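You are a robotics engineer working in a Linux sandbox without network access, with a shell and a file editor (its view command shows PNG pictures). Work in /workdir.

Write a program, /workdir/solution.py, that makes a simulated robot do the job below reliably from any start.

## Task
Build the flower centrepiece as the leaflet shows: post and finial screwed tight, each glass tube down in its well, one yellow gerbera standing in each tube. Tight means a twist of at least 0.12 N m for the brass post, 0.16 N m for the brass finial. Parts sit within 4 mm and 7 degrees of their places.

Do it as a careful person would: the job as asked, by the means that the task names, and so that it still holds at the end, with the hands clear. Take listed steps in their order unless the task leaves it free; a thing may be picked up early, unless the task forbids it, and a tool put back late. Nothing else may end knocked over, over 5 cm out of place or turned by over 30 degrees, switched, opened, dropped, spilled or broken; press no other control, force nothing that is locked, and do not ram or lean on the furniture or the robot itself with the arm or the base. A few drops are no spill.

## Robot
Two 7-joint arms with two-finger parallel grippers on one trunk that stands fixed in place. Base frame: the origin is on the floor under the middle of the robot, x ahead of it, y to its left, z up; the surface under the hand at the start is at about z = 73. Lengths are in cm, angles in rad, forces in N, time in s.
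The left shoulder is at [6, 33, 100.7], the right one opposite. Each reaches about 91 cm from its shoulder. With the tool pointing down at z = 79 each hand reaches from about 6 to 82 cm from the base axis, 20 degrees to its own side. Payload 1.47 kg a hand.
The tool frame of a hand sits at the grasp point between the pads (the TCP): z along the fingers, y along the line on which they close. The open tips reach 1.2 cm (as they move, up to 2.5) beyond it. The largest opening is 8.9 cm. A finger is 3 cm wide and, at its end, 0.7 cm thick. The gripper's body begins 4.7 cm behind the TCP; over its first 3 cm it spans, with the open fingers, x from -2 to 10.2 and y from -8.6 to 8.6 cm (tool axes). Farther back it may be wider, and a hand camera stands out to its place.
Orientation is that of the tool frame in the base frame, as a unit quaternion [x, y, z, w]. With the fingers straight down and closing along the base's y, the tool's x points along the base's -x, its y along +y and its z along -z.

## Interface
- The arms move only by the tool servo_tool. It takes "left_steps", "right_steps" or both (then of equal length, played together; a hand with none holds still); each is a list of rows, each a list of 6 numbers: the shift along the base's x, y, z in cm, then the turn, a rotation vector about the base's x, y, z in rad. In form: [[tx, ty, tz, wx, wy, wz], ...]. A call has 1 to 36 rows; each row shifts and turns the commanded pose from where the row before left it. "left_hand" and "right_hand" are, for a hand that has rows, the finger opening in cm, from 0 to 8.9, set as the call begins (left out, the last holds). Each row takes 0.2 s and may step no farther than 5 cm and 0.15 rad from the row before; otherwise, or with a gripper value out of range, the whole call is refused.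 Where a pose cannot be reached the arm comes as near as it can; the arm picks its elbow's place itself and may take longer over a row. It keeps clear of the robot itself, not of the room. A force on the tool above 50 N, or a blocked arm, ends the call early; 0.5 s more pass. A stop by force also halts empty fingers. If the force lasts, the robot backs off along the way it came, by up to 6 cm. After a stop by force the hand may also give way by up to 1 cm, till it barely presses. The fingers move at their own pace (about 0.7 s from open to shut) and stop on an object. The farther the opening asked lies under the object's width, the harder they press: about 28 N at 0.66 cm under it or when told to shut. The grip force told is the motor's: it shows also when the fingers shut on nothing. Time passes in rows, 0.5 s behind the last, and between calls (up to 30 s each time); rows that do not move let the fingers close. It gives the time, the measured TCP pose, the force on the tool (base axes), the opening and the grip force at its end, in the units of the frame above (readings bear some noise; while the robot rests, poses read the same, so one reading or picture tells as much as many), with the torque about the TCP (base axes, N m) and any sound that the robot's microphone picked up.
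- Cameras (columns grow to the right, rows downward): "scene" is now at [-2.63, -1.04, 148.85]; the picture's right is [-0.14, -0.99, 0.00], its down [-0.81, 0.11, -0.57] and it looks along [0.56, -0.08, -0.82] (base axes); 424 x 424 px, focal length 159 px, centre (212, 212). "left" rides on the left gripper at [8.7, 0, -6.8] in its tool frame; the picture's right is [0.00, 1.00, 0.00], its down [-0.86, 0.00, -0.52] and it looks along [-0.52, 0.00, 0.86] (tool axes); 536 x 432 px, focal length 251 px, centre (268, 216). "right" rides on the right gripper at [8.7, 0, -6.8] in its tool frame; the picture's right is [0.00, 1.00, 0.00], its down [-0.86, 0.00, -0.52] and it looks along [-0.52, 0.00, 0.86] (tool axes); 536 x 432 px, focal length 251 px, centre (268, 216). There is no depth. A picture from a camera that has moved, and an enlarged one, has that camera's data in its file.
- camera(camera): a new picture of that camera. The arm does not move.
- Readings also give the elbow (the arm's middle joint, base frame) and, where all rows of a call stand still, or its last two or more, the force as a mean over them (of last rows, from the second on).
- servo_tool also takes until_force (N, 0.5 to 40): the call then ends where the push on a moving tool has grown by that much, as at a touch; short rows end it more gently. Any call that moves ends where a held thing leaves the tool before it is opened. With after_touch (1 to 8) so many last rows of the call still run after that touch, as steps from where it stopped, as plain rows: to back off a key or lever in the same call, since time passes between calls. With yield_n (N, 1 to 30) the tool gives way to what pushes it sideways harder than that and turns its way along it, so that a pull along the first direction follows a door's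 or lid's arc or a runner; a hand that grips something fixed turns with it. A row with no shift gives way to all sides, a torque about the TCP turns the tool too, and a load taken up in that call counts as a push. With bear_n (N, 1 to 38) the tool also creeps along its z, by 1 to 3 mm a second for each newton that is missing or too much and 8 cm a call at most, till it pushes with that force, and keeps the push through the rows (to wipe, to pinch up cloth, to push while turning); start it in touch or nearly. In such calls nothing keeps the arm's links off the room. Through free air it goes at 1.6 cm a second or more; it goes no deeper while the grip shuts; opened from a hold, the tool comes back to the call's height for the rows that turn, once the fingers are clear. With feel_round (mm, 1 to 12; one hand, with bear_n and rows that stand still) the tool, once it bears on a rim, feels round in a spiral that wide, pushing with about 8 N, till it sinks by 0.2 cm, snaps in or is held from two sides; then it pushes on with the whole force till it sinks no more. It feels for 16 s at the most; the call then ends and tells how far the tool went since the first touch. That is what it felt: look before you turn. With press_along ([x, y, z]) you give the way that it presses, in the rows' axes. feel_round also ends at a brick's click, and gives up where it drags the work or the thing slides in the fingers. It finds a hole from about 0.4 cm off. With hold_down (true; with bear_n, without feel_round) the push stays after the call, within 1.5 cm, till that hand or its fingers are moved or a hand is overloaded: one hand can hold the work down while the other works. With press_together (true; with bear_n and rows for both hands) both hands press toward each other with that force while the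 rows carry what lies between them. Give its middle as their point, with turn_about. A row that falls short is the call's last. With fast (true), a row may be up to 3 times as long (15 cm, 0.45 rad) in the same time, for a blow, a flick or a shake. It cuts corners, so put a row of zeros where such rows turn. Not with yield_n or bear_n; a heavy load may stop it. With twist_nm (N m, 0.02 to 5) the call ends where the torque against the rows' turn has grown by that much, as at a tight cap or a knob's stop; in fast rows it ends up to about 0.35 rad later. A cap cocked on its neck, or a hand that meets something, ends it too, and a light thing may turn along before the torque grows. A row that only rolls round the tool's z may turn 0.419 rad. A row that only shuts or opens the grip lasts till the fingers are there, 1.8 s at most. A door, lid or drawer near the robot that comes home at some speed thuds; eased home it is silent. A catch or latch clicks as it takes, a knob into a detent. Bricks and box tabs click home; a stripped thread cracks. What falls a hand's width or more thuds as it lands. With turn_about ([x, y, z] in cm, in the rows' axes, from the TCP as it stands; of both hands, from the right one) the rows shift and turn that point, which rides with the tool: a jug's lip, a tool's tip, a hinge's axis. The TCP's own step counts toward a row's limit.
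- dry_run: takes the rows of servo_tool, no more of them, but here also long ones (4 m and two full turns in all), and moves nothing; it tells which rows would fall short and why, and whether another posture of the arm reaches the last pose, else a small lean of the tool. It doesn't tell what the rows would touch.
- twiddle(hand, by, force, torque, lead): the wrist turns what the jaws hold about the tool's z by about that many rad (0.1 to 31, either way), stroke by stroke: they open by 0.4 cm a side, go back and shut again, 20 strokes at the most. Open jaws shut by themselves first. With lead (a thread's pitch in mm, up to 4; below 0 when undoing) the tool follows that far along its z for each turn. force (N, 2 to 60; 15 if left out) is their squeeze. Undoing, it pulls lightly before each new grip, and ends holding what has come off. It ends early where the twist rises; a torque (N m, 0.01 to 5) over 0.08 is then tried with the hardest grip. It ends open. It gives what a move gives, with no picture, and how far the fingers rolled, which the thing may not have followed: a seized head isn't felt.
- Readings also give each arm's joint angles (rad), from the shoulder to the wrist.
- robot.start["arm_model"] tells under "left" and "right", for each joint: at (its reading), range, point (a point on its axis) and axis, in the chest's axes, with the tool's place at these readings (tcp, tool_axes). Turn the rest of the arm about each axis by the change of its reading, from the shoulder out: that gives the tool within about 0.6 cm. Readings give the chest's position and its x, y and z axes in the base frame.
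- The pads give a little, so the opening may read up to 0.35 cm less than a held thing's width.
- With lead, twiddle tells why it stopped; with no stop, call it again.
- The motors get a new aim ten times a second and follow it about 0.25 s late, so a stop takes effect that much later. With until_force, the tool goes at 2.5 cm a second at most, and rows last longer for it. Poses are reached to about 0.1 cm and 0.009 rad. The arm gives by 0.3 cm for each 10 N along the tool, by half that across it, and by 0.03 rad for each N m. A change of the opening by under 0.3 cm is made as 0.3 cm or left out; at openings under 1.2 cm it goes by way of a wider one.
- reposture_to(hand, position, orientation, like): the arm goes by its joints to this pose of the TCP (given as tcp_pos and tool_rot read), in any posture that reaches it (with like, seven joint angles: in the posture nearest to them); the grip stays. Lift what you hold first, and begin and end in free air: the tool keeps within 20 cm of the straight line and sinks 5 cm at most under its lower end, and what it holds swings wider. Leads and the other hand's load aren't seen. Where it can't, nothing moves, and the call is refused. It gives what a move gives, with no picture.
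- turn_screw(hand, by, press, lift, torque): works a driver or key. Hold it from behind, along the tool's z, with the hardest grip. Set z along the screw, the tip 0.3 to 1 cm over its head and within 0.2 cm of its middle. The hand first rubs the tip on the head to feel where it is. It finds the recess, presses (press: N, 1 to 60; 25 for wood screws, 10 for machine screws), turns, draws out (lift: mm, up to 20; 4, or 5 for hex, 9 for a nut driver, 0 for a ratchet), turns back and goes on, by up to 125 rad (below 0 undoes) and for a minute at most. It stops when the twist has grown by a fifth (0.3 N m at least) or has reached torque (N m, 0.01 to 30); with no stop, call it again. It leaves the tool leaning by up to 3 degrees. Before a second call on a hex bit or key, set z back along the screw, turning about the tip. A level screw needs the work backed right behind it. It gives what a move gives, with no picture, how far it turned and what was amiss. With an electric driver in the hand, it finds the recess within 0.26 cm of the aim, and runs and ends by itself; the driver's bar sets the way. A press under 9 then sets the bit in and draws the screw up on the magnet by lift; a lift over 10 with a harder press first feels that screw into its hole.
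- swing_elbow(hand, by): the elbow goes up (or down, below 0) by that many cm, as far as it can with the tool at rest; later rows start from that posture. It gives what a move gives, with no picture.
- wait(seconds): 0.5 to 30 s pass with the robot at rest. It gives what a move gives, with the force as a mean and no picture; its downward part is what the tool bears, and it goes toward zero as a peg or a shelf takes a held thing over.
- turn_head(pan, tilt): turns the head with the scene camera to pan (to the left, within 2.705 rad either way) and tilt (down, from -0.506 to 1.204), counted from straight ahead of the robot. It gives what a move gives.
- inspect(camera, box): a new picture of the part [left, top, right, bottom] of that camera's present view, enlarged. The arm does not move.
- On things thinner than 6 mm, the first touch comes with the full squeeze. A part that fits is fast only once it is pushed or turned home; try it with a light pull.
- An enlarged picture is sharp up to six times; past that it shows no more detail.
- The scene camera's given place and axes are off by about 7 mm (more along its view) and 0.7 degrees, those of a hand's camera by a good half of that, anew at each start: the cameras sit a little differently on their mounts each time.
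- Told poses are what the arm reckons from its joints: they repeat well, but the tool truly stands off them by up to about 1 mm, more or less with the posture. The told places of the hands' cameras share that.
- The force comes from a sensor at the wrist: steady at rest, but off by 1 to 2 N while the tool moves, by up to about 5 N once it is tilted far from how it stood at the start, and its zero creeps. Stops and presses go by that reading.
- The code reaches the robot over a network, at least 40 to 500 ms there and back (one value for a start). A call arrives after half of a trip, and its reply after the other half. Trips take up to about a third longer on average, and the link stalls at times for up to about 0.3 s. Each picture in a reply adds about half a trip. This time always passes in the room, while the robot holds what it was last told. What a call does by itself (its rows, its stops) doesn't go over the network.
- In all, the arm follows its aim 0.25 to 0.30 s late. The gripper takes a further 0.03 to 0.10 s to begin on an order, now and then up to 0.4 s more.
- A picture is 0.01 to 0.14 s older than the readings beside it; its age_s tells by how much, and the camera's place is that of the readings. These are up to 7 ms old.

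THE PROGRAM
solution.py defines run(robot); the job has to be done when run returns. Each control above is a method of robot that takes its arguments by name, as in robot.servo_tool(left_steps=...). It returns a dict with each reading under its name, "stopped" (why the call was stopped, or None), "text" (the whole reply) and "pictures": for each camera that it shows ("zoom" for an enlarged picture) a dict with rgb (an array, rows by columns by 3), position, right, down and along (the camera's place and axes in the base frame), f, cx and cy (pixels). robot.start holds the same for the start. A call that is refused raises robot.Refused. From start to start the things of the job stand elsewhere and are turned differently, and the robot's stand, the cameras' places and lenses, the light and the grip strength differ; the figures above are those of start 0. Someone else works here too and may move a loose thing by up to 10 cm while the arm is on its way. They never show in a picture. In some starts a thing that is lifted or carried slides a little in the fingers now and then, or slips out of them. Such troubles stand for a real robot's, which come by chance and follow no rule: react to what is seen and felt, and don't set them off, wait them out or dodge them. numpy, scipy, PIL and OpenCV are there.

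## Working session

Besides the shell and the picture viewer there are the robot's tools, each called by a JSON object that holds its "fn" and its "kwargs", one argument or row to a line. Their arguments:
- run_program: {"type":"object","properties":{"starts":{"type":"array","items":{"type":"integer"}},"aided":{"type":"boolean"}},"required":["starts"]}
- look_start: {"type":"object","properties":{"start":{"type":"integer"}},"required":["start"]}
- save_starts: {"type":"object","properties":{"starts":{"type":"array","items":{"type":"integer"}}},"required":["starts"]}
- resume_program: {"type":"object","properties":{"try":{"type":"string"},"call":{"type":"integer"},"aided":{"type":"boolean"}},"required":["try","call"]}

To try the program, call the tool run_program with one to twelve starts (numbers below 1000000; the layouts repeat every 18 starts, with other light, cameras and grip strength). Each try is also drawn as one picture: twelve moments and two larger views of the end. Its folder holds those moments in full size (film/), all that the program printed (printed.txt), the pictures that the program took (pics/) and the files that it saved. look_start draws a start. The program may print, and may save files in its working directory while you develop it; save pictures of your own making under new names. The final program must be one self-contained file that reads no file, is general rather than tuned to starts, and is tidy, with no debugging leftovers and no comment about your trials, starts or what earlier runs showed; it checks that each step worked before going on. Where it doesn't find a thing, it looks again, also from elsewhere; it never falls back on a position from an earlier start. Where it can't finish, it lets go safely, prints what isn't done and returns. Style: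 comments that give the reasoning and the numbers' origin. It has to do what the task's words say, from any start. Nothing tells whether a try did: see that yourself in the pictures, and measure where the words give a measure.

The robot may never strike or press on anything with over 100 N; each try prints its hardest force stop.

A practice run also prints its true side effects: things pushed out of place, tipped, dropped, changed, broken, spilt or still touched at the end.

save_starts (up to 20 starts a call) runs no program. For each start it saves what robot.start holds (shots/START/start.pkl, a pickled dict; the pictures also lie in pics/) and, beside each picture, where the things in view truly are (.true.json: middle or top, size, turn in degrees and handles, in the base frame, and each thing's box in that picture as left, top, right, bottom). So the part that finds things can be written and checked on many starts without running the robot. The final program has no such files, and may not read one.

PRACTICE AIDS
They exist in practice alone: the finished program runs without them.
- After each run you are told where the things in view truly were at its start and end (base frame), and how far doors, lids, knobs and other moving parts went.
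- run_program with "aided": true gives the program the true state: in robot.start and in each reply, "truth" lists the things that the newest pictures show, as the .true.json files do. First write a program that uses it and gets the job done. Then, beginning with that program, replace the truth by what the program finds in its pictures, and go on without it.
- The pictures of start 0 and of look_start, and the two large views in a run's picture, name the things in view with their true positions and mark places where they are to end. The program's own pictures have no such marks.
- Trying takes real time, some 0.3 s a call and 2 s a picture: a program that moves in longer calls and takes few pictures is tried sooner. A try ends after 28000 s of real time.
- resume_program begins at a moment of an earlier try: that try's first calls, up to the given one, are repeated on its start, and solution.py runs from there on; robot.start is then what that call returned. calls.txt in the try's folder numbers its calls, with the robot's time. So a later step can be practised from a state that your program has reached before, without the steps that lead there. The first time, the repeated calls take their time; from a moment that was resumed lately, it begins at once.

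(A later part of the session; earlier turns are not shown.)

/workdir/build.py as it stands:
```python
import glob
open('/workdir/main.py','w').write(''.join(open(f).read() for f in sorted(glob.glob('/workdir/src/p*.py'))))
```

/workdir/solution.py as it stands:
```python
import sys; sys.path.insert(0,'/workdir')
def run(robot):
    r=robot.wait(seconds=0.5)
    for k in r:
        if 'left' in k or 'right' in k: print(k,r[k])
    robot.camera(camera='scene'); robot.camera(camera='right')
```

```bash
cd /workdir && python3 build.py && python3 -c "import main" && wc -l src/*.py main.py && cat devsol.py && cat devrun.py && cat final.py
```

```text
   163 src/p0_head.py
   205 src/p1_arm.py
   175 src/p2_view.py
    97 src/p3_fit.py
   224 src/p4_things.py
   276 src/p5_find.py
   263 src/p6_scene.py
   431 src/p7_worker.py
   341 src/p8_job.py
  2175 main.py
  4350 total
import sys; sys.path.insert(0,'/workdir')
import devrun
def run(robot): devrun.run(robot, attempts=4)
"""Development wrapper: logs notes, views and (when aided) the truth."""
import sys,pickle,traceback,time; sys.path.insert(0,'/workdir')
import main, numpy as np
np.set_printoptions(precision=2,suppress=True,linewidth=200)
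class Spy:
    def __init__(s,r): s.r=r; s.start=r.start; s.Refused=r.Refused; s.n=0; s.truth=r.start.get('truth',[]); s.t=0
    def __getattr__(s,k):
        f=getattr(s.r,k)
        def g(**kw):
            s.n+=1; rep=f(**kw); s.t=rep.get('time',s.t); s.last=rep
            if rep.get('truth'): s.truth=rep['truth']
            txt=rep.get('text','')
            extra=[l for l in txt.split('\n') if l and not l.startswith(('time','left_','right_','chest','head pan','truth','It is shown')) and not (l.startswith('stops so far') and not rep.get('stopped')) and 'joints allow' not in l and 'changed by as much' not in l]
            if k not in('camera','inspect') and extra and 'every row is in reach' not in txt: print('   #%d %s: %s'%(s.n,k,' | '.join(extra)[:400]),file=LOG,flush=True)
            return rep
        return g
def run(robot,hook=None,resume=None,attempts=None):
    global LOG
    LOG=open('log.txt','w'); spy=Spy(robot); views=[]
    KEY={'tube':'glass','flower':'gerbera'}
    def tr(name,p):
        c=[t for t in spy.truth if KEY.get(name,name) in t['name'] and 'stand' not in t['name'] and 'rest' not in t['name']]
        if not c: return ''
        t=min(c,key=lambda t:np.linalg.norm(np.array(t['centre'])-p)); return 'TRUE %s yaw %s tilt %s z %s'%(t['centre'],t['yaw'],t['tilt'],t['foot_top_z'])
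    def note(*w):
        x=''
        if w[0]=='see': x=tr(w[1],w[2]+w[3]*{'flower':8.2,'tube':5,'post':4}.get(w[1],0))
        if w[0] in('examine','ends') and w[1] is not None: x=tr({'examine':'finial','ends':'tube'}[w[0]],w[1])
        if w[0]=='head' and job.scene.foot and spy.truth and not job.left.load and job.surveyed:
            x=' '.join('(%.1f,%.1f t%d)'%(*(np.array(t['centre'][:2])-job.scene.foot.base[:2]),t['tilt']) for t in spy.truth if 'gerbera' in t['name'] and t['tilt']<45)
        if w[0]=='foot': x=tr('foot',w[1])
        if w[0] in('seat','plant','set down','feel','stem') :
            a=job.left if w[0] in('plant','stem') else job.right
            if a.load:
                th=a.load.at(a.measured()); x='est %s '%th.middle+tr(th.name,th.middle)
        if w[0]=='STEP':
            snaps[spy.n]=pickle.dumps(dict(start=spy.start,job={k:v for k,v in job.__dict__.items() if k not in('robot','left','right') and not callable(v)},arms={a.side:{k:v for k,v in a.__dict__.items() if k!='robot'} for a in(job.left,job.right)}))
            pickle.dump(snaps,open('snaps.pkl','wb'))
        print('#%d t%.0f v%d'%(spy.n,spy.t,len(views)),*w,x,file=LOG,flush=True)
    main.note=note
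    def pr(*w): print(*w); note('PRINT',*w)
    main.print=pr
    init=main.View.__init__
    def vinit(v,pic,arm):
        init(v,pic,arm); views.append(dict(call=spy.n,side=arm.side,gap=v.gap,told_place=v.told_place,told_axes=v.told_axes,focal=v.focal,centre=v.centre,pose=arm.pose.copy()))
    main.View.__init__=vinit
    snaps={}
    if resume:
        import glob; S=pickle.loads(pickle.load(open(sorted(glob.glob('/workdir/runs/%s*/snaps.pkl'%resume[0]))[-1],'rb'))[resume[1]]); spy.start=S['start']; spy.n=resume[1]
    job=main.Job(spy)
    if resume:
        job.__dict__.update(S['job'])
        for a in(job.left,job.right): a.__dict__.update(S['arms'][a.side])
    if attempts: main.ATTEMPTS=attempts
    if hook: hook(job,spy,note)
    try: job.build()
    except Exception: traceback.print_exc(); traceback.print_exc(file=LOG)
    finally:
        if spy.truth:
            try: report(robot,job)
            except Exception: traceback.print_exc(file=LOG)
        pickle.dump(dict(views=views,cal={a.side:(a.mount,a.white) for a in(job.left,job.right)},scene=job.scene,table=job.table),open('views.pkl','wb'))
        print('calls',spy.n,'pictures',len(views),'time %.0f'%spy.t,'cpu %.0f'%time.process_time())

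def report(robot,job):
    T=robot.camera(camera='right')['truth']+robot.camera(camera='scene')['truth']
    seen=[]
    for t in T:
        if any(k in t['name'] for k in('foot','holder','glass','gerbera','post','finial')) and not any(t['centre']==u['centre'] and t['name']==u['name'] for u in seen): seen.append(t)
    F=[t for t in seen if 'foot' in t['name']][0]; c=np.array(F['centre'][:2])
    print('END',' '.join('%s r%.1f z%.1f y%d t%d;'%(t['name'].split()[-1][:3],np.linalg.norm(np.array(t['centre'][:2])-c),t['centre'][2],(t['yaw']-F['yaw']+36)%72-36 if 'holder' in t['name'] else (t['yaw']-F['yaw']+180)%360-180,t['tilt']) for t in sorted(seen,key=lambda t:t['name'])),file=LOG,flush=True)
"""Write the self-contained solution.py from the sources, without the development notes."""
import re,ast,os
os.system('python3 /workdir/build.py')
s=open('/workdir/main.py').read()
s=s.replace('def note(*words):\n    pass\n\n\n','')
s=''.join(l for l in s.splitlines(True) if not l.strip().startswith('note('))
assert 'note(' not in s
tree=ast.parse(s)
for f in ast.walk(tree):
    if isinstance(f,ast.FunctionDef):
        st={n.id for n in ast.walk(f) if isinstance(n,ast.Name) and isinstance(n.ctx,ast.Store)}|{a.arg for a in f.args.args}
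        ld={n.id for n in ast.walk(f) if isinstance(n,ast.Name) and isinstance(n.ctx,ast.Load)}
        if st-ld-{'_','self'}: print('unused in',f.name,st-ld-{'_','self'})
names=[n.name for n in ast.walk(tree) if isinstance(n,(ast.FunctionDef,ast.ClassDef))]+[n.id for t in tree.body if isinstance(t,ast.Assign) for n in ast.walk(t) if isinstance(n,ast.Name) and isinstance(n.ctx,ast.Store)]
print('unused names',[n for n in set(names) if len(re.findall(r'\b'+n+r'\b',s))<2 and n!='run'])
print('lines',s.count('\n'),'over 120:',sum(len(l)>120 for l in s.splitlines()))
open('/workdir/solution.py','w').write(s)
```

```bash
cd /workdir && cat src/p0*.py src/p1*.py
```

```text
"""Build the flower centrepiece: post, holder, finial, five tubes, five flowers.

Lengths are in cm and angles in degrees unless a name says otherwise.  A pose
of a hand is [x, y, z, yaw, lean, roll]: yaw is the heading of the side that
carries the camera, lean tips the fingers from straight down toward that side,
and roll tips them to its left.  Without roll the closing line is level.
"""
import collections
import contextlib
import itertools

import cv2
import numpy as np
from scipy import ndimage
from scipy.optimize import least_squares
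from scipy.spatial import KDTree
from scipy.spatial.transform import Rotation

# The parts' sizes, measured in enlarged pictures and by touch.
TABLE = 73.0
FOOT_R, FOOT_TOP, FOOT_STUD_TOP = 8.5, TABLE + 1.8, TABLE + 3.1
WELL_CIRCLE, WELL_R, WELL_BOTTOM = 6.0, 1.37, TABLE + 1.0
POST_R, POST_BODY, POST_LENGTH, STUD_R = 1.1, 5.5, 8.1, 0.3
POST_TOP = FOOT_TOP + POST_BODY
HUB_R, HUB_HEIGHT, RING_OUT, RING_HEIGHT = 1.5, 1.6, 1.8, 0.85
HUB_TOP = POST_TOP + HUB_HEIGHT
FINIAL_OUTLINE = ((1.0, 0.0), (1.0, 1.1), (1.48, 1.4), (1.48, 2.3), (1.0, 2.8))  # radius, height
FINIAL_R, FINIAL_BAND, FINIAL_HEIGHT = 1.5, 1.85, 2.8  # the band is its widest part
TUBE_R, TUBE_BORE_R, TUBE_LENGTH, TUBE_FLOOR = 1.3, 1.0, 10.0, 0.35
TUBE_TOP = WELL_BOTTOM + TUBE_LENGTH
STEM_R, STEM_LENGTH, HEAD_R, HEAD_AT, FLOWER_LENGTH = 0.3, 14.6, 3.0, 15.6, 16.4
FLOWER_LEAN = 4.7  # with its end in the tube's middle and its stem on the rim

# The robot, from its description.
OPEN = 8.9
CAMERA_AT = np.array([8.66, 0.0, -6.775])
CAMERA_AXES = np.array([[0.0, 1.0, 0.0], [-0.856, 0.0, -0.517], [-0.517, 0.0, 0.856]])
CAMERA_TILT = 31.1  # at this lean the hand's camera looks straight down
ROW_TURN = 7.0  # a row may turn by 0.15 rad = 8.6 degrees
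MAX_ROWS = 36
STILL = [0.0] * 6  # a row that does not move
LINK_R = 5.5  # half the thickness of the forearm and wrist

UP = np.array([0.0, 0.0, 1.0])


class Setback(Exception):
    """A step did not work out; looking again and trying anew may mend it."""


class NoWay(Setback):
    """A hand cannot get to where it should."""


def heading(angle):
    angle = np.radians(angle)
    return np.stack([np.cos(angle), np.sin(angle), np.zeros_like(angle)], -1)


def bearing(vector):
    return float(np.degrees(np.arctan2(vector[1], vector[0])))


def wrap(angle, period=360.0):
    return (angle + period / 2) % period - period / 2


def unit(vector):
    return vector / np.linalg.norm(vector, axis=-1, keepdims=True)


def at_height(point, z):
    return np.array([point[0], point[1], z])


def apart(a, b):
    """Distance in the plan view."""
    return float(np.hypot(a[0] - b[0], a[1] - b[1]))


def pose_at(point, yaw, lean=0.0, roll=0.0):
    return np.array([*point, yaw, lean, roll], float)


def shifted(pose, shift):
    return pose + np.r_[shift, 0.0, 0.0, 0.0]


def turned_by(pose, yaw):
    return pose + [0.0, 0.0, 0.0, yaw, 0.0, 0.0]


def tool_axes(yaw, lean, roll=0.0):
    """The tool's x, y and z axes as columns."""
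    angles = np.radians([yaw, lean, roll])
    (cy, cl, cr), (sy, sl, sr) = np.cos(angles), np.sin(angles)
    return (np.array([[cy, -sy * cr, sy * sr], [sy, cy * cr, -cy * sr], [0.0, sr, cr]])
            @ np.array([[cl, 0.0, sl], [0.0, -1.0, 0.0], [sl, 0.0, -cl]]))


def pose_of(point, axes):
    x, y, z = axes.T
    return pose_at(point, wrap(bearing(y) + 90), *np.degrees([np.arctan2(x[2], -z[2]), -np.arcsin(y[2])]))


def tilting(axis):
    """The matrix of the least turn that takes the vertical into this axis."""
    return Rotation.from_rotvec(np.cross(UP, axis) / np.sinc(np.arccos(min(axis[2], 1.0)) / np.pi)).as_matrix()


def tipped(pose, pivot, axis):
    """The pose turned about a point by as much as the axis is from upright."""
    turn = tilting(axis)
    return pose_of(pivot + turn @ (pose[:3] - pivot), turn @ tool_axes(*pose[3:]))


def fingers(pose):
    """The direction in which the fingers point."""
    return tool_axes(*pose[3:])[:, 2]


def alike(pose, other, within=2.0):
    return np.linalg.norm(pose[:3] - other[:3]) < within and np.abs(wrap(pose[3:] - other[3:])).max() < 4 * within


def between(start, end, step, turn=ROW_TURN):
    """Poses from just after start to end, at most step and turn apart."""
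    change = end - start
    count = max(np.linalg.norm(change[:3]) / step, np.linalg.norm(change[3:]) / turn, 1.0)
    return list(np.linspace(start, end, int(np.ceil(count)) + 1)[1:])


def tip_length(gap):
    """How far the finger tips reach past the TCP; they swing back as they open."""
    return float(np.interp(gap, [0.0, 3.0, 4.5, 7.0, OPEN], [2.5, 2.47, 2.35, 1.85, 1.2]))


def hand_boxes(gap):
    """The hand as boxes [x0, x1, y0, y1, z0, z1] in the tool frame.

    The sizes come from pictures that one hand took of the other.  The first
    two boxes are the pads.
    """
    tip, half = tip_length(gap), gap / 2
    wide = float(np.interp(gap, [0.0, 4.5, OPEN], [5.4, 7.2, 8.6]))
    boxes = []
    for x, y0, y1, z0, z1 in ((1.6, half, half + 0.7, tip - 3.8, tip),
                              (1.2, half, half + 1.3, tip - 4.3, tip - 0.8),
                              (1.7, half, half + 2.4, tip - 6.0, tip - 3.8),
                              (1.9, half, (half + 2.4 + wide) / 2, -8.0, tip - 4.8),
                              (2.0, half, wide, -9.0, tip - 5.9)):
        boxes += [[-x, x, y0, y1, z0, z1], [-x, x, -y1, -y0, z0, z1]]
    boxes += [[-2.4, 2.4, -5.3, 5.3, -9.0, -4.7],  # body
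              [-3.8, 3.8, -5.3, 5.3, -20.0, -9.0],  # body and flange
              [-5.8, -3.0, -1.8, 1.8, -12.3, -8.0],  # plug
              [7.6, 10.7, -1.4, 1.4, -10.0, -6.5],  # camera
              [3.0, 9.0, -1.0, 1.0, -13.3, -8.5]]  # its stalk
    return np.array(boxes)


def hand_corners(pose, gap):
    corners = hand_boxes(gap)[:, list(itertools.product((0, 1), (2, 3), (4, 5)))].reshape(-1, 3)
    return pose[:3] + corners @ tool_axes(*pose[3:]).T

class Chain:
    """An arm's kinematics, to foresee what the servo makes of a path."""

    def __init__(self, start, side):
        model = start["arm_model"][side]
        chest, origin = np.array(start["chest axes"]).T, np.array(start["chest position"])
        self.zero, self.limits = np.array(model["at"]), np.array(model["range"])
        self.limits[3, 0] = 0.63  # the elbow is straight at 0.4 rad; this gives up the last centimetre of reach
        self.points = np.array(model["point"]) @ chest.T + origin
        self.axes = unit(np.array(model["axis"]) @ chest.T)
        self.tcp = chest @ model["tcp"] + origin
        self.tool = chest @ np.array(model["tool_axes"]).T
        self.cross = np.cross(np.eye(3)[None], self.axes[:, None])

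    def forward(self, joints):
        """TCP, tool axes, and a point on and the direction of each joint's axis."""
        turn = (joints - self.zero)[:, None, None]
        steps = np.eye(3) + np.sin(turn) * self.cross + (1 - np.cos(turn)) * (self.cross @ self.cross)
        rot, shift, points, axes = np.eye(3), np.zeros(3), [], []
        for step, point, axis in zip(steps, self.points, self.axes):
            points.append(rot @ point + shift)
            axes.append(rot @ axis)
            rot = rot @ step
            shift = points[-1] - rot @ point
        return rot @ self.tcp + shift, rot @ self.tool, np.array(points), np.array(axes)

    def links(self, joints):
        """Points along the middle of the elbow, the forearm and the wrist."""
        _, tool, points, axes = self.forward(joints)
        wrist, flange = points[4], points[6]
        forearm = axes[4] * np.sign(axes[4] @ (wrist - points[3]))
        return np.r_[points[2:4], wrist - np.arange(0.0, 36.0, 5.0)[:, None] * forearm,
                     flange - np.array([[4.0], [9.0]]) * tool[:, 2]]

    def follow(self, joints, poses):
        """The joints at each of these closely spaced poses, or None if one is out of reach.

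        The servo takes the least joint motion, which damped least squares
        imitates.  Paths near a joint's limit or a stretched arm are turned
        down, since there the servo swings the elbow or falls short.
        """
        track = []
        for pose in poses:
            want, before = tool_axes(*pose[3:]), joints
            for _ in range(4):
                tcp, tool, points, axes = self.forward(joints)
                spin = want @ tool.T
                error = np.r_[(pose[:3] - tcp) / 100, (spin - spin.T)[[2, 0, 1], [1, 2, 0]] / 2]
                if np.abs(error).max() < 2e-3:
                    break
                jacobian = np.r_[np.cross(axes, tcp - points).T / 100, axes.T]
                joints = joints + jacobian.T @ np.linalg.solve(jacobian @ jacobian.T + 1e-4 * np.eye(6), error)
            else:
                return None
            room = np.minimum(joints - self.limits[:, 0], self.limits[:, 1] - joints)
            if room.min() < 0.12 or np.abs(joints - before).max() > 0.6:
                return None
            track.append(joints)
        return track


class Arm:
    """One arm with its gripper and camera."""

    def __init__(self, robot, side):
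        self.robot, self.side = robot, side
        self.chain = Chain(robot.start, side)
        self.shoulder = self.chain.points[0]
        self.load = None
        self.update(robot.start)
        self.rebase()
        self.goal, self.shunned = self.pose, []
        self.mount = np.zeros(6)  # the camera's true shift and turn on its mount
        self.white = np.ones(3, np.float32)  # its colour cast
        # The told camera place carries a small offset of its own against the told TCP.
        picture = robot.start["pictures"][side]
        self.offset = picture["position"] - (self.tcp + self.axes @ CAMERA_AT)
        self.picture_size = np.array(picture["rgb"].shape[1::-1])
        self.focal = picture["f"]

    def update(self, reply):
        self.tcp = np.array(reply[self.side + "_tcp_pos"])
        self.axes = Rotation.from_quat(reply[self.side + "_tool_rot"]).as_matrix()
        self.joints = np.array(reply[self.side + "_joint angles"])
        self.force = np.array(reply[self.side + "_force"])
        self.torque = np.array(reply[self.side + "_torque"])
        self.gap = reply[self.side + "_finger_gap"]
        return reply

    def measured(self):
        return pose_of(self.tcp, self.axes)

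    def rebase(self):
        """Take the measured pose as the commanded one, as the robot does after a stop."""
        self.pose, self.aim_axes = self.measured(), self.axes

    def unwrapped(self, pose):
        """The same pose, with its yaw written within half a turn of the present one."""
        return np.r_[pose[:3], self.pose[3] + wrap(pose[3] - self.pose[3]), pose[4:]]

    def nearest(self, goals):
        """The pose of that (cost, pose, label) goal to which the hand has the least to turn."""
        if not goals:
            raise Setback(f"the {self.side} hand has no room at its goal")
        return min((self.unwrapped(pose) for _, pose, _ in goals), key=lambda pose: abs(pose[3] - self.pose[3]))

    def surface(self):
        """Points on the hand, the forearm and the column under the shoulder, for the other arm to keep clear of."""
        ball = np.r_[np.eye(3), -np.eye(3), unit(np.array(list(itertools.product((-1.0, 1.0), repeat=3))))]
        links = self.chain.links(self.joints)[:, None] + (LINK_R + 1.5) * ball
        hand = hand_corners(self.pose, self.gap)[:, None] + 1.5 * ball[:6]
        column = self.shoulder + np.arange(-24.0, 9.0, 4.0)[:, None, None] * UP + 12.0 * heading(np.arange(0, 360, 20))
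        return np.concatenate([points.reshape(-1, 3) for points in (links, hand, column)])

    def holds(self):
        return self.gap > max(2 * self.load.thing.radius - 0.5, self.load.thing.radius)

    def check_load(self):
        if not self.holds():
            raise Setback(f"the {self.load.thing.name} slipped out of the fingers")

    def rows_through(self, poses):
        """The servo's rows that lead from the commanded pose through these."""
        stops = [(self.pose, self.aim_axes)] + [(pose, tool_axes(*pose[3:])) for pose in poses]
        return [[*(end - start)[:3].tolist(), *Rotation.from_matrix(after @ before.T).as_rotvec().tolist()]
                for (start, before), (end, after) in zip(stops, stops[1:])]

    def servo(self, rows, opening=None, **options):
        options[self.side + "_steps"] = rows
        if opening is not None:
            options[self.side + "_hand"] = float(opening)
        return self.update(self.robot.servo_tool(**options))

    def move(self, goal, step=4.0, opening=None, **options):
        """Go straight to a pose.  Returns why the move was stopped, or None."""
        path = between(self.pose, goal, step)
        for first in range(0, len(path), MAX_ROWS):
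            poses = path[first:first + MAX_ROWS]
            stopped = self.servo(self.rows_through(poses), opening, **options)["stopped"]
            if stopped:
                self.rebase()
                return stopped
            self.pose, self.aim_axes = poses[-1], tool_axes(*poses[-1][3:])
        return None

    def go(self, goal, **options):
        """A move that is meant to meet nothing."""
        stopped = self.move(goal, **options)
        if self.load:
            self.check_load()
        if stopped or np.linalg.norm(self.pose[:3] - self.tcp) > 1.5:
            self.give_up(stopped or "it fell short")

    def give_up(self, reason):
        """Note that the hand's goal could not be reached, so that the next attempt prefers another."""
        self.rebase()
        self.shunned.append(self.goal)
        raise Setback(f"the {self.side} hand did not get to its goal ({reason})")

    def reposture(self, pose, joints):
        """Go by the joints to a pose, in the posture nearest to these."""
        orientation = Rotation.from_matrix(tool_axes(*pose[3:])).as_quat()
        self.update(self.robot.reposture_to(hand=self.side, position=pose[:3].tolist(), like=joints,
                                            orientation=orientation.tolist()))
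        self.rebase()

    def rise(self, by):
        self.go(shifted(self.pose, by * UP), step=2.0)

    def rest(self, seconds=0.5):
        self.update(self.robot.wait(seconds=seconds))

    def settle(self):
        """Trim away what is left between the aim and the measured pose."""
        for _ in range(3):
            shift = self.pose[:3] - self.tcp
            turn = Rotation.from_matrix(self.aim_axes @ self.axes.T).as_rotvec()
            if np.linalg.norm(shift) > 1.5 or np.linalg.norm(turn) > 0.1:
                self.give_up("it fell short")
            if np.linalg.norm(shift[:2]) < 0.05 and np.linalg.norm(turn) < 0.006:
                return
            self.servo([[*shift.tolist(), *turn.tolist()], STILL, STILL])

    def grip(self, opening):
        self.servo([STILL], opening)
        return self.gap

    def photo(self, target=None, radius=None):
        """A picture from the hand's camera: all of its view, or enlarged around a point."""
        self.rest()
        if target is None:
            return View(self.robot.camera(camera=self.side)["pictures"][self.side], self)
        x, y, depth = CAMERA_AXES @ (self.axes.T @ (target - self.tcp) - CAMERA_AT) - self.mount[:3]
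        size = self.picture_size
        half = size / 2 * np.clip(2 * self.focal * radius / max(depth, 1.0) / size[1], 1 / 6, 1.0)
        middle = np.clip(size / 2 + self.focal * np.array([x, y]) / max(depth, 1.0), half, size - half)
        box = [int(value) for value in np.r_[middle - half, middle + half]]
        return View(self.robot.inspect(camera=self.side, box=box)["pictures"]["zoom"], self)


def viewpoint(target, distance, yaw, lean=CAMERA_TILT):
    """The pose at which the hand's camera has the target in the middle of its picture."""
    return pose_at(target - tool_axes(yaw, lean) @ (CAMERA_AT + distance * CAMERA_AXES[2]), yaw, lean)
```

```bash
cd /workdir && cat src/p2*.py src/p3*.py src/p4*.py
```

```text
QUIET = 12.0  # added to all colours, this keeps the grain of dark parts small in their ratios


class View:
    """A picture with the place of the camera that took it."""

    def __init__(self, picture, arm):
        self.arm, self.gap = arm, arm.gap
        self.rgb = picture["rgb"]
        self.told_place = picture["position"] - arm.offset
        self.told_axes = unit(np.array([picture["right"], picture["down"], picture["along"]]))
        self.focal = picture["f"]
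        self.centre = np.array([picture["cx"], picture["cy"]]) - 0.5

    def camera(self, mount=None):
        """The camera's true place and axes (as rows)."""
        mount = self.arm.mount if mount is None else mount
        return (self.told_place + mount[:3] @ self.told_axes,
                Rotation.from_rotvec(mount[3:]).as_matrix() @ self.told_axes)

    def project(self, points, mount=None):
        place, axes = self.camera(mount)
        local = (points - place) @ axes.T
        return local[..., :2] / np.maximum(local[..., 2:], 0.5) * self.focal + self.centre

    def scale(self, point):
        """Pixels per cm at this point."""
        place, axes = self.camera()
        return self.focal / max((point - place) @ axes[2], 0.5)

    def smooth(self, blur=0.8):
        """The picture with the foot's marble as neutral, and NaN on the hand's own fingers."""
        image = cv2.GaussianBlur(self.rgb.astype(np.float32), (0, 0), blur) / self.arm.white
        hidden = np.zeros(image.shape[:2], np.uint8)
        to_base = CAMERA_AXES.T @ self.told_axes
        for box in hand_boxes(self.gap)[:-4]:
            corners = np.array(list(itertools.product(*(box.reshape(3, 2) + [-0.25, 0.25]))))
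            pixels = self.project((corners - CAMERA_AT) @ to_base + self.told_place)
            cv2.fillConvexPoly(hidden, cv2.convexHull(pixels.round().astype(np.int32)), 1)
        image[hidden > 0] = np.nan
        return image + QUIET

    def tones(self):
        """Redness, yellowness and brightness, as logarithms: shade then changes only the last."""
        red, green, blue = np.moveaxis(np.log(self.smooth()), -1, 0)
        return np.dstack([red - green, green - blue, (red + green + blue) / 3])

    def read(self, image, points):
        """The image's values where it shows these points; NaN outside it."""
        return resample(image, self.project(np.asarray(points).reshape(1, -1, 3)))[0].reshape(
            np.shape(points)[:-1] + image.shape[2:])

    def lay(self, image, plan, z):
        """The image as it falls on a plan at height z; NaN outside it."""
        place, axes = self.camera()
        lens = np.array([[self.focal, 0, self.centre[0]], [0, self.focal, self.centre[1]], [0, 0, 1]])
        grid = np.array([[0, plan.cell, 0], [plan.cell, 0, 0], plan.point((0, 0), z) - place]).T
        return cv2.warpPerspective(image, lens @ axes @ grid, plan.x.shape[::-1], borderValue=(np.nan,) * 4,
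                                   flags=cv2.INTER_LINEAR | cv2.WARP_INVERSE_MAP)

    def steepness(self, x, y, z):
        """The cosine of the angle between the vertical and the ray to a point."""
        place = self.camera()[0]
        return (place[2] - z) / np.sqrt((place[0] - x) ** 2 + (place[1] - y) ** 2 + (place[2] - z) ** 2)

    def shows(self, point):
        """Whether a point is in the picture and not behind the fingers."""
        return bool(np.isfinite(self.read(self.smooth(), point)).all())


def resample(image, pixels):
    return cv2.remap(image, pixels.astype(np.float32), None, cv2.INTER_LINEAR, borderValue=(np.nan,) * 4)


# Redness and yellowness with the marble as neutral: brass (0.2, 1.0), petals (0.3, 1.5),
# wood (0.2, 0.3) to (0.35, 0.55), stems (-0.25, 0.4).
def is_gold(tones):
    return (tones[..., 1] - tones[..., 0] > 0.45) & (tones[..., 0] > -0.03)


def is_green(tones):
    return (tones[..., 0] < -0.12) & (tones[..., 1] > 0.14)


class Plan:
    """A grid over a level rectangle, on which pictures are laid to compare them."""

    def __init__(self, low, high, cell):
        self.cell = cell
        self.x, self.y = np.meshgrid(np.arange(low[0], high[0], cell), np.arange(low[1], high[1], cell), indexing="ij")

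    def index(self, points):
        """The cells under these points, as an index into a map."""
        cells = np.round((np.asarray(points)[..., :2] - [self.x[0, 0], self.y[0, 0]]) / self.cell).astype(int)
        return tuple(np.moveaxis(np.clip(cells, 0, np.array(self.x.shape) - 1), -1, 0))

    def offsets(self, radius):
        """The x and y of a square kernel's cells."""
        span = np.arange(-int(radius / self.cell) - 1, int(radius / self.cell) + 2) * self.cell
        return np.meshgrid(span, span, indexing="ij")

    def moved(self, field, shift):
        """A map that holds at each cell the field's value at that cell plus the shift."""
        matrix = np.float32([[1, 0, -shift[1] / self.cell], [0, 1, -shift[0] / self.cell]])
        return cv2.warpAffine(field, matrix, field.shape[::-1])

    def peaks(self, score, least, spacing):
        """The cells of the score's peaks, best first."""
        score, cells = np.nan_to_num(score), []
        while score.max() > least and len(cells) < 12:
            cell = np.unravel_index(score.argmax(), score.shape)
            cells.append(cell)
            score = np.where(np.hypot(self.x - self.x[cell], self.y - self.y[cell]) < spacing, 0, score)
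        return cells

    def point(self, cell, z):
        return np.array([self.x[cell], self.y[cell], z])


def directions(field, faint):
    """Level a field of edges or lines, and tell where it is seen.

    Each is a complex number of twice its normal's angle, so that it reads alike
    from either side.  Its size is brought near 1 once it is well above faint:
    a clear edge then counts no less than a glaring one.
    """
    seen = np.isfinite(field)
    field = np.where(seen, field, 0)
    return field / (np.abs(field) + faint), seen.astype(np.float32)


def edges(plan, view, z, faint):
    """The edges in the plane at height z; faint is a contrast per cm."""
    flat = view.lay(np.log(view.smooth()), plan, z)
    flat -= cv2.GaussianBlur(flat, (0, 0), 0.35 / plan.cell)  # takes out the soft slopes of shadows
    along_x, along_y = np.gradient(flat, plan.cell, axis=(0, 1))
    return directions(((along_x + 1j * along_y) ** 2).mean(-1), faint ** 2)


def dark_lines(plan, view, z):
    """The thin dark lines in the plane at height z, from the brightness's curvature."""
    flat = cv2.GaussianBlur(view.lay(np.log(view.smooth(0.6)).mean(-1), plan, z), (0, 0), 0.08 / plan.cell)
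    along_x, along_y = np.gradient(flat, plan.cell)
    (xx, xy), yy = np.gradient(along_x, plan.cell), np.gradient(along_y, plan.cell, axis=1)
    return directions((xx - yy + 2j * xy) * (xx + yy > 0), 1.5)


def correlate(image, kernel):
    return cv2.filter2D(image.astype(np.float32), -1, kernel.astype(np.float32), borderType=cv2.BORDER_CONSTANT)


def ring_votes(plan, field, seen, radius, width):
    """Per cell: how well edges run round it at this radius, and how much of that ring is seen."""
    x, y = plan.offsets(radius + 2 * width)
    ring = np.exp(-0.5 * ((np.hypot(x, y) - radius) / width) ** 2)
    ring /= ring.sum()
    angle = 2 * np.arctan2(y, x)
    return correlate(field.real, ring * np.cos(angle)) + correlate(field.imag, ring * np.sin(angle)), correlate(seen, ring)


def five_fold(plan, score):
    """The best mean of a score over five places on the wells' circle, and the angle that gives it."""
    angles = np.arange(0.0, 72.0, 2.0)
    best, angle = np.full(score.shape, -1.0), np.zeros(score.shape)
    for turn in angles:
        mean = sum(plan.moved(score, shift) for shift in five_places(np.zeros(3), turn)) / 5
        angle[mean > best] = turn
        best = np.maximum(best, mean)
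    return best, angle


def five_places(centre, angle):
    return centre + WELL_CIRCLE * heading(angle + 72.0 * np.arange(5))


# What sets a thing off from its surroundings, as weights on red, green and blue.
DARKER = np.array([-1.0, -1.0, -1.0]) / 3
WARMER = np.array([1.0, 0.3, -1.0])
YELLOWER = np.array([0.5, 0.5, -1.0])
GREENER = np.array([-0.5, 1.0, -0.5])


def circle(centre, radius, axis=UP, count=60):
    across = unit(np.cross(axis, UP if abs(axis[2]) < 0.9 else heading(0.0)))
    angle = np.linspace(0, 2 * np.pi, count, endpoint=False)[:, None]
    return centre + radius * (np.cos(angle) * across + np.sin(angle) * np.cross(axis, across))


def turned(base, axis, outline):
    """Points on a turned body, from its outline of (radius, height) pairs."""
    return np.concatenate([circle(base + height * axis, radius, axis, 36) for radius, height in outline])


class Trace:
    """Where one picture shows the edge of one convex body, near its expected outline."""

    COUNT = 48

    def __init__(self, view, smooth, body, cue, reach):
        corners = view.project(body)
        hull = cv2.convexHull(corners.astype(np.float32), returnPoints=False)[:, 0]
        sides = corners[np.roll(hull, -1)] - corners[hull]
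        lengths = np.linalg.norm(sides, axis=1)
        ends = np.cumsum(lengths)
        along = (np.arange(self.COUNT) + 0.5) / self.COUNT * ends[-1]
        side = np.searchsorted(ends, along)
        self.view, self.first, self.second = view, hull[side], np.roll(hull, -1)[side]
        self.blend = (1 - (ends[side] - along) / lengths[side])[:, None]
        self.normal = unit(sides[side])[:, ::-1] * [1, -1]
        self.scale = view.scale(body.mean(0))
        expected = self.outline(body)
        self.normal *= np.sign(((expected - expected.mean(0)) * self.normal).sum())

        # Read the colours along each normal, in half pixels from inside to outside.
        count = int(2 * max(reach * self.scale, 2.0))
        steps = np.arange(-count - 2, count + 3) / 2
        pixels = expected[:, None] + steps[None, :, None] * self.normal[:, None]
        colours = resample(smooth, pixels)
        self.visible = np.isfinite(colours).all((1, 2))
        colours = np.nan_to_num(colours, nan=1.0)
        drop = (colours[:, :-4] - colours[:, 4:]) / colours.mean(1, keepdims=True)
        strength = np.sqrt((drop ** 2).mean(-1)) if cue is None else drop @ cue
        steps = steps[2:-2]
        best = (strength * (1 - 0.4 * (steps / steps[-1]) ** 2)).argmax(1)
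        self.found = self.visible & (best > 0) & (best < len(steps) - 1) & (strength.max(1) > 0.025)
        best = np.clip(best, 1, len(steps) - 2)
        before, peak, after = (strength[np.arange(self.COUNT), best + k] for k in (-1, 0, 1))
        between_steps = np.clip((after - before) / np.maximum(4 * peak - 2 * before - 2 * after, 1e-6), -1, 1)
        self.edge = expected + (steps[best] + between_steps / 2)[:, None] * self.normal

    def outline(self, body, mount=None):
        return self.view.project(body[self.first] * (1 - self.blend) + body[self.second] * self.blend, mount)

    def misses(self, body, mount=None):
        """How far the body's outline lies outside each edge that was found, in pixels."""
        return ((self.outline(body, mount) - self.edge) * self.normal).sum(1)[self.found]


def fit(views, shape, guess, spread, reaches, calibrate=False):
    """Lay a shape's outlines on the edges in the pictures.

    shape turns the parameters into a list of (convex body, cue).  spread is how
    far each may stray from its guess, and reaches are the shrinking distances
    in which edges are sought.  To calibrate, the last six parameters are the
    camera's mount.  Returns the parameters and, per picture and body, the
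    share of the outline that has its edge where it should.
    """
    values = guess = np.array(guess, float)
    spread = np.array(spread, float)
    smooths = [view.smooth() for view in views]

    def trace(reach):
        if calibrate:
            views[0].arm.mount = values[-6:].copy()
        return [[Trace(view, smooth, body, cue, reach) for body, cue in shape(values)]
                for view, smooth in zip(views, smooths)]

    def misses(trial, traces, tolerance):
        bodies, mount = shape(trial), trial[-6:] if calibrate else None
        parts = [one.misses(body, mount) / max(tolerance * one.scale, 0.6)
                 for row in traces for one, (body, _) in zip(row, bodies)]
        # Stray edges weigh in by their logarithm only; the pull toward the guess stays a square.
        edges = np.concatenate(parts)
        return np.r_[np.sign(edges) * np.sqrt(np.log1p(edges ** 2)), (trial - guess) / spread]

    for reach in reaches:
        values = least_squares(misses, values, x_scale=spread, args=(trace(reach), reach / 5), max_nfev=12).x
    shares = [[(np.abs(one.misses(body)) < max(0.08 * one.scale, 1.0)).sum() / max(one.visible.sum(), one.COUNT / 2)
               for one, (body, _) in zip(row, shape(values))] for row in trace(0.3)]
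    return values, np.array(shares)


class Turned:
    """A part that is round about an axis, which runs from its base to its top."""

    slope = 0.0  # of its axis, when it lies on the table
    stereo = [1.0, 1.0, 0.5, 0.2, 0.1]  # its freedom when pictures from several places are to tell height and tilt too

    def __init__(self, base, axis=UP):
        self.base, self.axis = np.array(base, float), unit(np.array(axis, float))

    @classmethod
    def resting(cls, spot, axis):
        """The part with its middle over a spot and its lowest point at that spot's height."""
        thing = cls(spot - axis * cls.length / 2, axis)
        return cls(thing.base + (spot[2] - thing.lowest()) * UP, axis)

    @classmethod
    def lying(cls, spot, way):
        """The part on its side over a spot, with its top end toward a heading."""
        return cls.resting(spot, unit(heading(way) + cls.slope * UP))

    def at(self, height):
        return self.base + height * self.axis

    def lowest(self):
        return min(body[:, 2].min() for body in self.bodies())

    def end_for_end(self):
        return type(self)(self.at(self.length), -self.axis)

    @property
    def middle(self):
        return self.at(self.length / 2)

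    @property
    def upright(self):
        return self.axis[2] > 0.97

    @property
    def propped(self):
        """Whether it rests on something else than the bare table, so that its height and tilt are not known."""
        return self.lowest() > TABLE + 0.3 or 0.04 < abs(self.axis[2]) < 0.998

    def sight(self):
        """The middle and the radius of what a close look should show."""
        return self.middle, self.length / 2 + 1.5

    def bodies(self):
        return [turned(self.base, self.axis, outline) for outline in self.outlines]

    def shape(self):
        return [(body, YELLOWER) for body in self.bodies()]

    def surface(self):
        """Points all over the part, for keeping clear of it."""
        rings = []
        for outline in self.outlines:
            radii, heights = np.array(outline).T
            for height in np.linspace(heights[0], heights[-1], int(np.ptp(heights) / 0.8) + 2):
                radius = np.interp(height, heights, radii)
                rings.append(circle(self.at(height), radius, self.axis, int(radius * 8) + 2))
        return np.concatenate(rings)

    def freedom(self):
        """How far a fit may shift the part in x, y and z, swing it and tilt it (rad).

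        One picture tells little of the distance, so the height and the tilt are held.
        """
        return [1.0, 1.0, 0.005, 0.001 if self.upright else 0.3, 0.001]

    def varied(self, change):
        side = unit(np.cross(UP if abs(self.axis[2]) < 0.9 else heading(0.0), self.axis))
        axis = unit(self.axis + change[3] * side + change[4] * np.cross(self.axis, side))
        return type(self)(self.middle + change[:3] - axis * self.length / 2, axis)


class Post(Turned):
    name, length, radius = "post", POST_LENGTH, POST_R
    outlines = (((POST_R, 0.0), (POST_R, POST_BODY)), ((STUD_R, POST_BODY), (STUD_R, POST_LENGTH)))


class Finial(Turned):
    name, length, radius = "finial", FINIAL_HEIGHT, FINIAL_R
    outlines = (FINIAL_OUTLINE,)

    def freedom(self):
        """A fallen finial may lean on something."""
        return super().freedom() if self.upright else [1.0, 1.0, 0.05, 0.3, 0.1]


class Tube(Turned):
    name, length, radius = "tube", TUBE_LENGTH, TUBE_R
    outlines = (((TUBE_R, 0.0), (TUBE_R, TUBE_LENGTH)),)

    def shape(self):
        """From above a standing tube is a dark ring; a lying one shows faint sides."""
        if not self.upright:
            return [(self.bodies()[0], None)]
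        return [(circle(self.at(TUBE_LENGTH), TUBE_R), DARKER), (circle(self.at(TUBE_LENGTH), TUBE_BORE_R), -DARKER)]

    def sight(self):
        return (self.at(TUBE_LENGTH), 3.0) if self.upright else super().sight()

    def freedom(self):
        """The sharp rim does tell its height: the tube may stand on the table, in the stand or in a well."""
        return [1.0, 1.0, 0.4, 0.001, 0.001] if self.upright else super().freedom()


class Flower(Turned):
    name, length, radius = "flower", FLOWER_LENGTH, STEM_R
    upright, propped = False, True  # it can neither stand by itself nor lie flat
    slope = (HEAD_R - STEM_R) / HEAD_AT
    outlines = (((STEM_R, 0.0), (STEM_R, STEM_LENGTH)),
                ((STEM_R, STEM_LENGTH), (1.2, HEAD_AT - 0.1), (HEAD_R, HEAD_AT), (HEAD_R, FLOWER_LENGTH)))

    def stem(self):
        return np.linspace(self.base, self.at(STEM_LENGTH), 50)

    def lies_under(self, other):
        gaps, nearest = KDTree(other.stem()[:, :2]).query(self.stem()[:, :2])
        closest = gaps.argmin()
        return gaps[closest] < 2 * STEM_R and other.stem()[nearest[closest], 2] > self.stem()[closest, 2]

    def shape(self, length=STEM_LENGTH):
        """The stem, and its end once more: that short edge alone tells the place along it."""
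        return [(turned(self.base, self.axis, ((STEM_R, 0.0), (STEM_R, end))), GREENER) for end in (length, 1.0)]


class Holder:
    """The holder; its first ring lies at the given angle, before the tilt to its axis."""

    name, radius, upright = "holder", HUB_R, True
    stereo = [1.0, 1.0, 0.5, 8.0, 0.1, 0.1]

    def __init__(self, base, angle, axis=UP):
        self.base = self.middle = np.array(base, float)
        self.angle, self.axis = float(angle), unit(axis)
        self.propped = self.base[2] > TABLE + 0.3

    def at(self, height):
        return self.base + height * self.axis

    def rings(self, height):
        return self.at(height) + five_places(np.zeros(3), self.angle) @ tilting(self.axis).T

    def lowest(self):
        return self.rings(0.0)[:, 2].min()

    def sight(self):
        return self.base, WELL_CIRCLE + RING_OUT + 1.0

    def shape(self):
        return [(turned(ring, self.axis, ((RING_OUT, 0.0), (RING_OUT, RING_HEIGHT))), DARKER) for ring in self.rings(0.0)]

    def surface(self):
        rings = self.rings(RING_HEIGHT)
        return np.concatenate([circle(ring, RING_OUT, self.axis, 16) for ring in rings]
                              + [np.linspace(self.at(RING_HEIGHT), ring, 8) for ring in rings]
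                              + [circle(self.at(HUB_HEIGHT), HUB_R, self.axis, 12)])

    def freedom(self):
        return [1.0, 1.0, 0.03, 8.0, 0.001, 0.001]

    def varied(self, change):
        return Holder(self.base + change[:3], self.angle + change[3], self.axis + [*change[4:], 0.0])


class Foot:
    """The foot, its first well at the given angle.  Once the holder is on, twist is how far it is turned from that."""

    name = "foot"

    def __init__(self, base, angle, twist=None):
        self.base, self.angle, self.twist = np.array(base, float), float(angle), twist

    def wells(self, z):
        return five_places(at_height(self.base, z), self.angle)

    def lowest(self):
        return TABLE

    def holder(self):
        return Holder(at_height(self.base, POST_TOP), self.angle + self.twist)

    def tube(self, index):
        """A tube as it stands in a well, led by its ring."""
        well = self.wells(WELL_BOTTOM)[index]
        return Tube(well, self.holder().rings(RING_HEIGHT / 2)[index] - well)

    def flower(self, index):
        """A flower as it stands in a tube, leaning outward and so away from the others."""
        tube, outward = self.tube(index), heading(self.angle + 72.0 * index)
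        return Flower(tube.at(TUBE_FLOOR), tube.axis + np.radians(FLOWER_LEAN) * outward)

    def shape(self):
        """The top's rim, the five wells under their chamfers, and the rings over them."""
        return ([(circle(at_height(self.base, FOOT_TOP), FOOT_R, count=120), WARMER)]
                + [(circle(well, WELL_R), None) for well in self.wells(FOOT_TOP - 0.15)]
                + ([] if self.twist is None else self.holder().shape()))

    def freedom(self):
        return [1.0, 1.0, 0.03, 8.0, 4.0]

    def varied(self, change):
        return Foot(self.base + change[:3], self.angle + change[3], None if self.twist is None else self.twist + change[4])

    def surface(self):
        top = at_height(self.base, FOOT_TOP)
        return np.concatenate([circle(top, radius, count=int(radius * 8)) for radius in np.arange(1.5, FOOT_R + 0.1)]
                              + [[at_height(top, FOOT_STUD_TOP)]])


def refine(thing, views, reaches=(0.6, 0.3, 0.15), stereo=False):
    """The thing as these pictures show it, and the share of each of its outlines that they bear out."""
    spread = thing.stereo if stereo else thing.freedom()
    change, shares = fit(views, lambda trial: thing.varied(trial).shape(), np.zeros(len(spread)), spread, reaches)
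    return thing.varied(change), shares.mean(0)


def best_views(views, point, count=4):
    """Those of the pictures that show a point most nearly from above."""
    ranked = sorted(views, key=lambda view: -view.steepness(*point))
    return list(itertools.islice((view for view in ranked if view.shows(point)), count))
```

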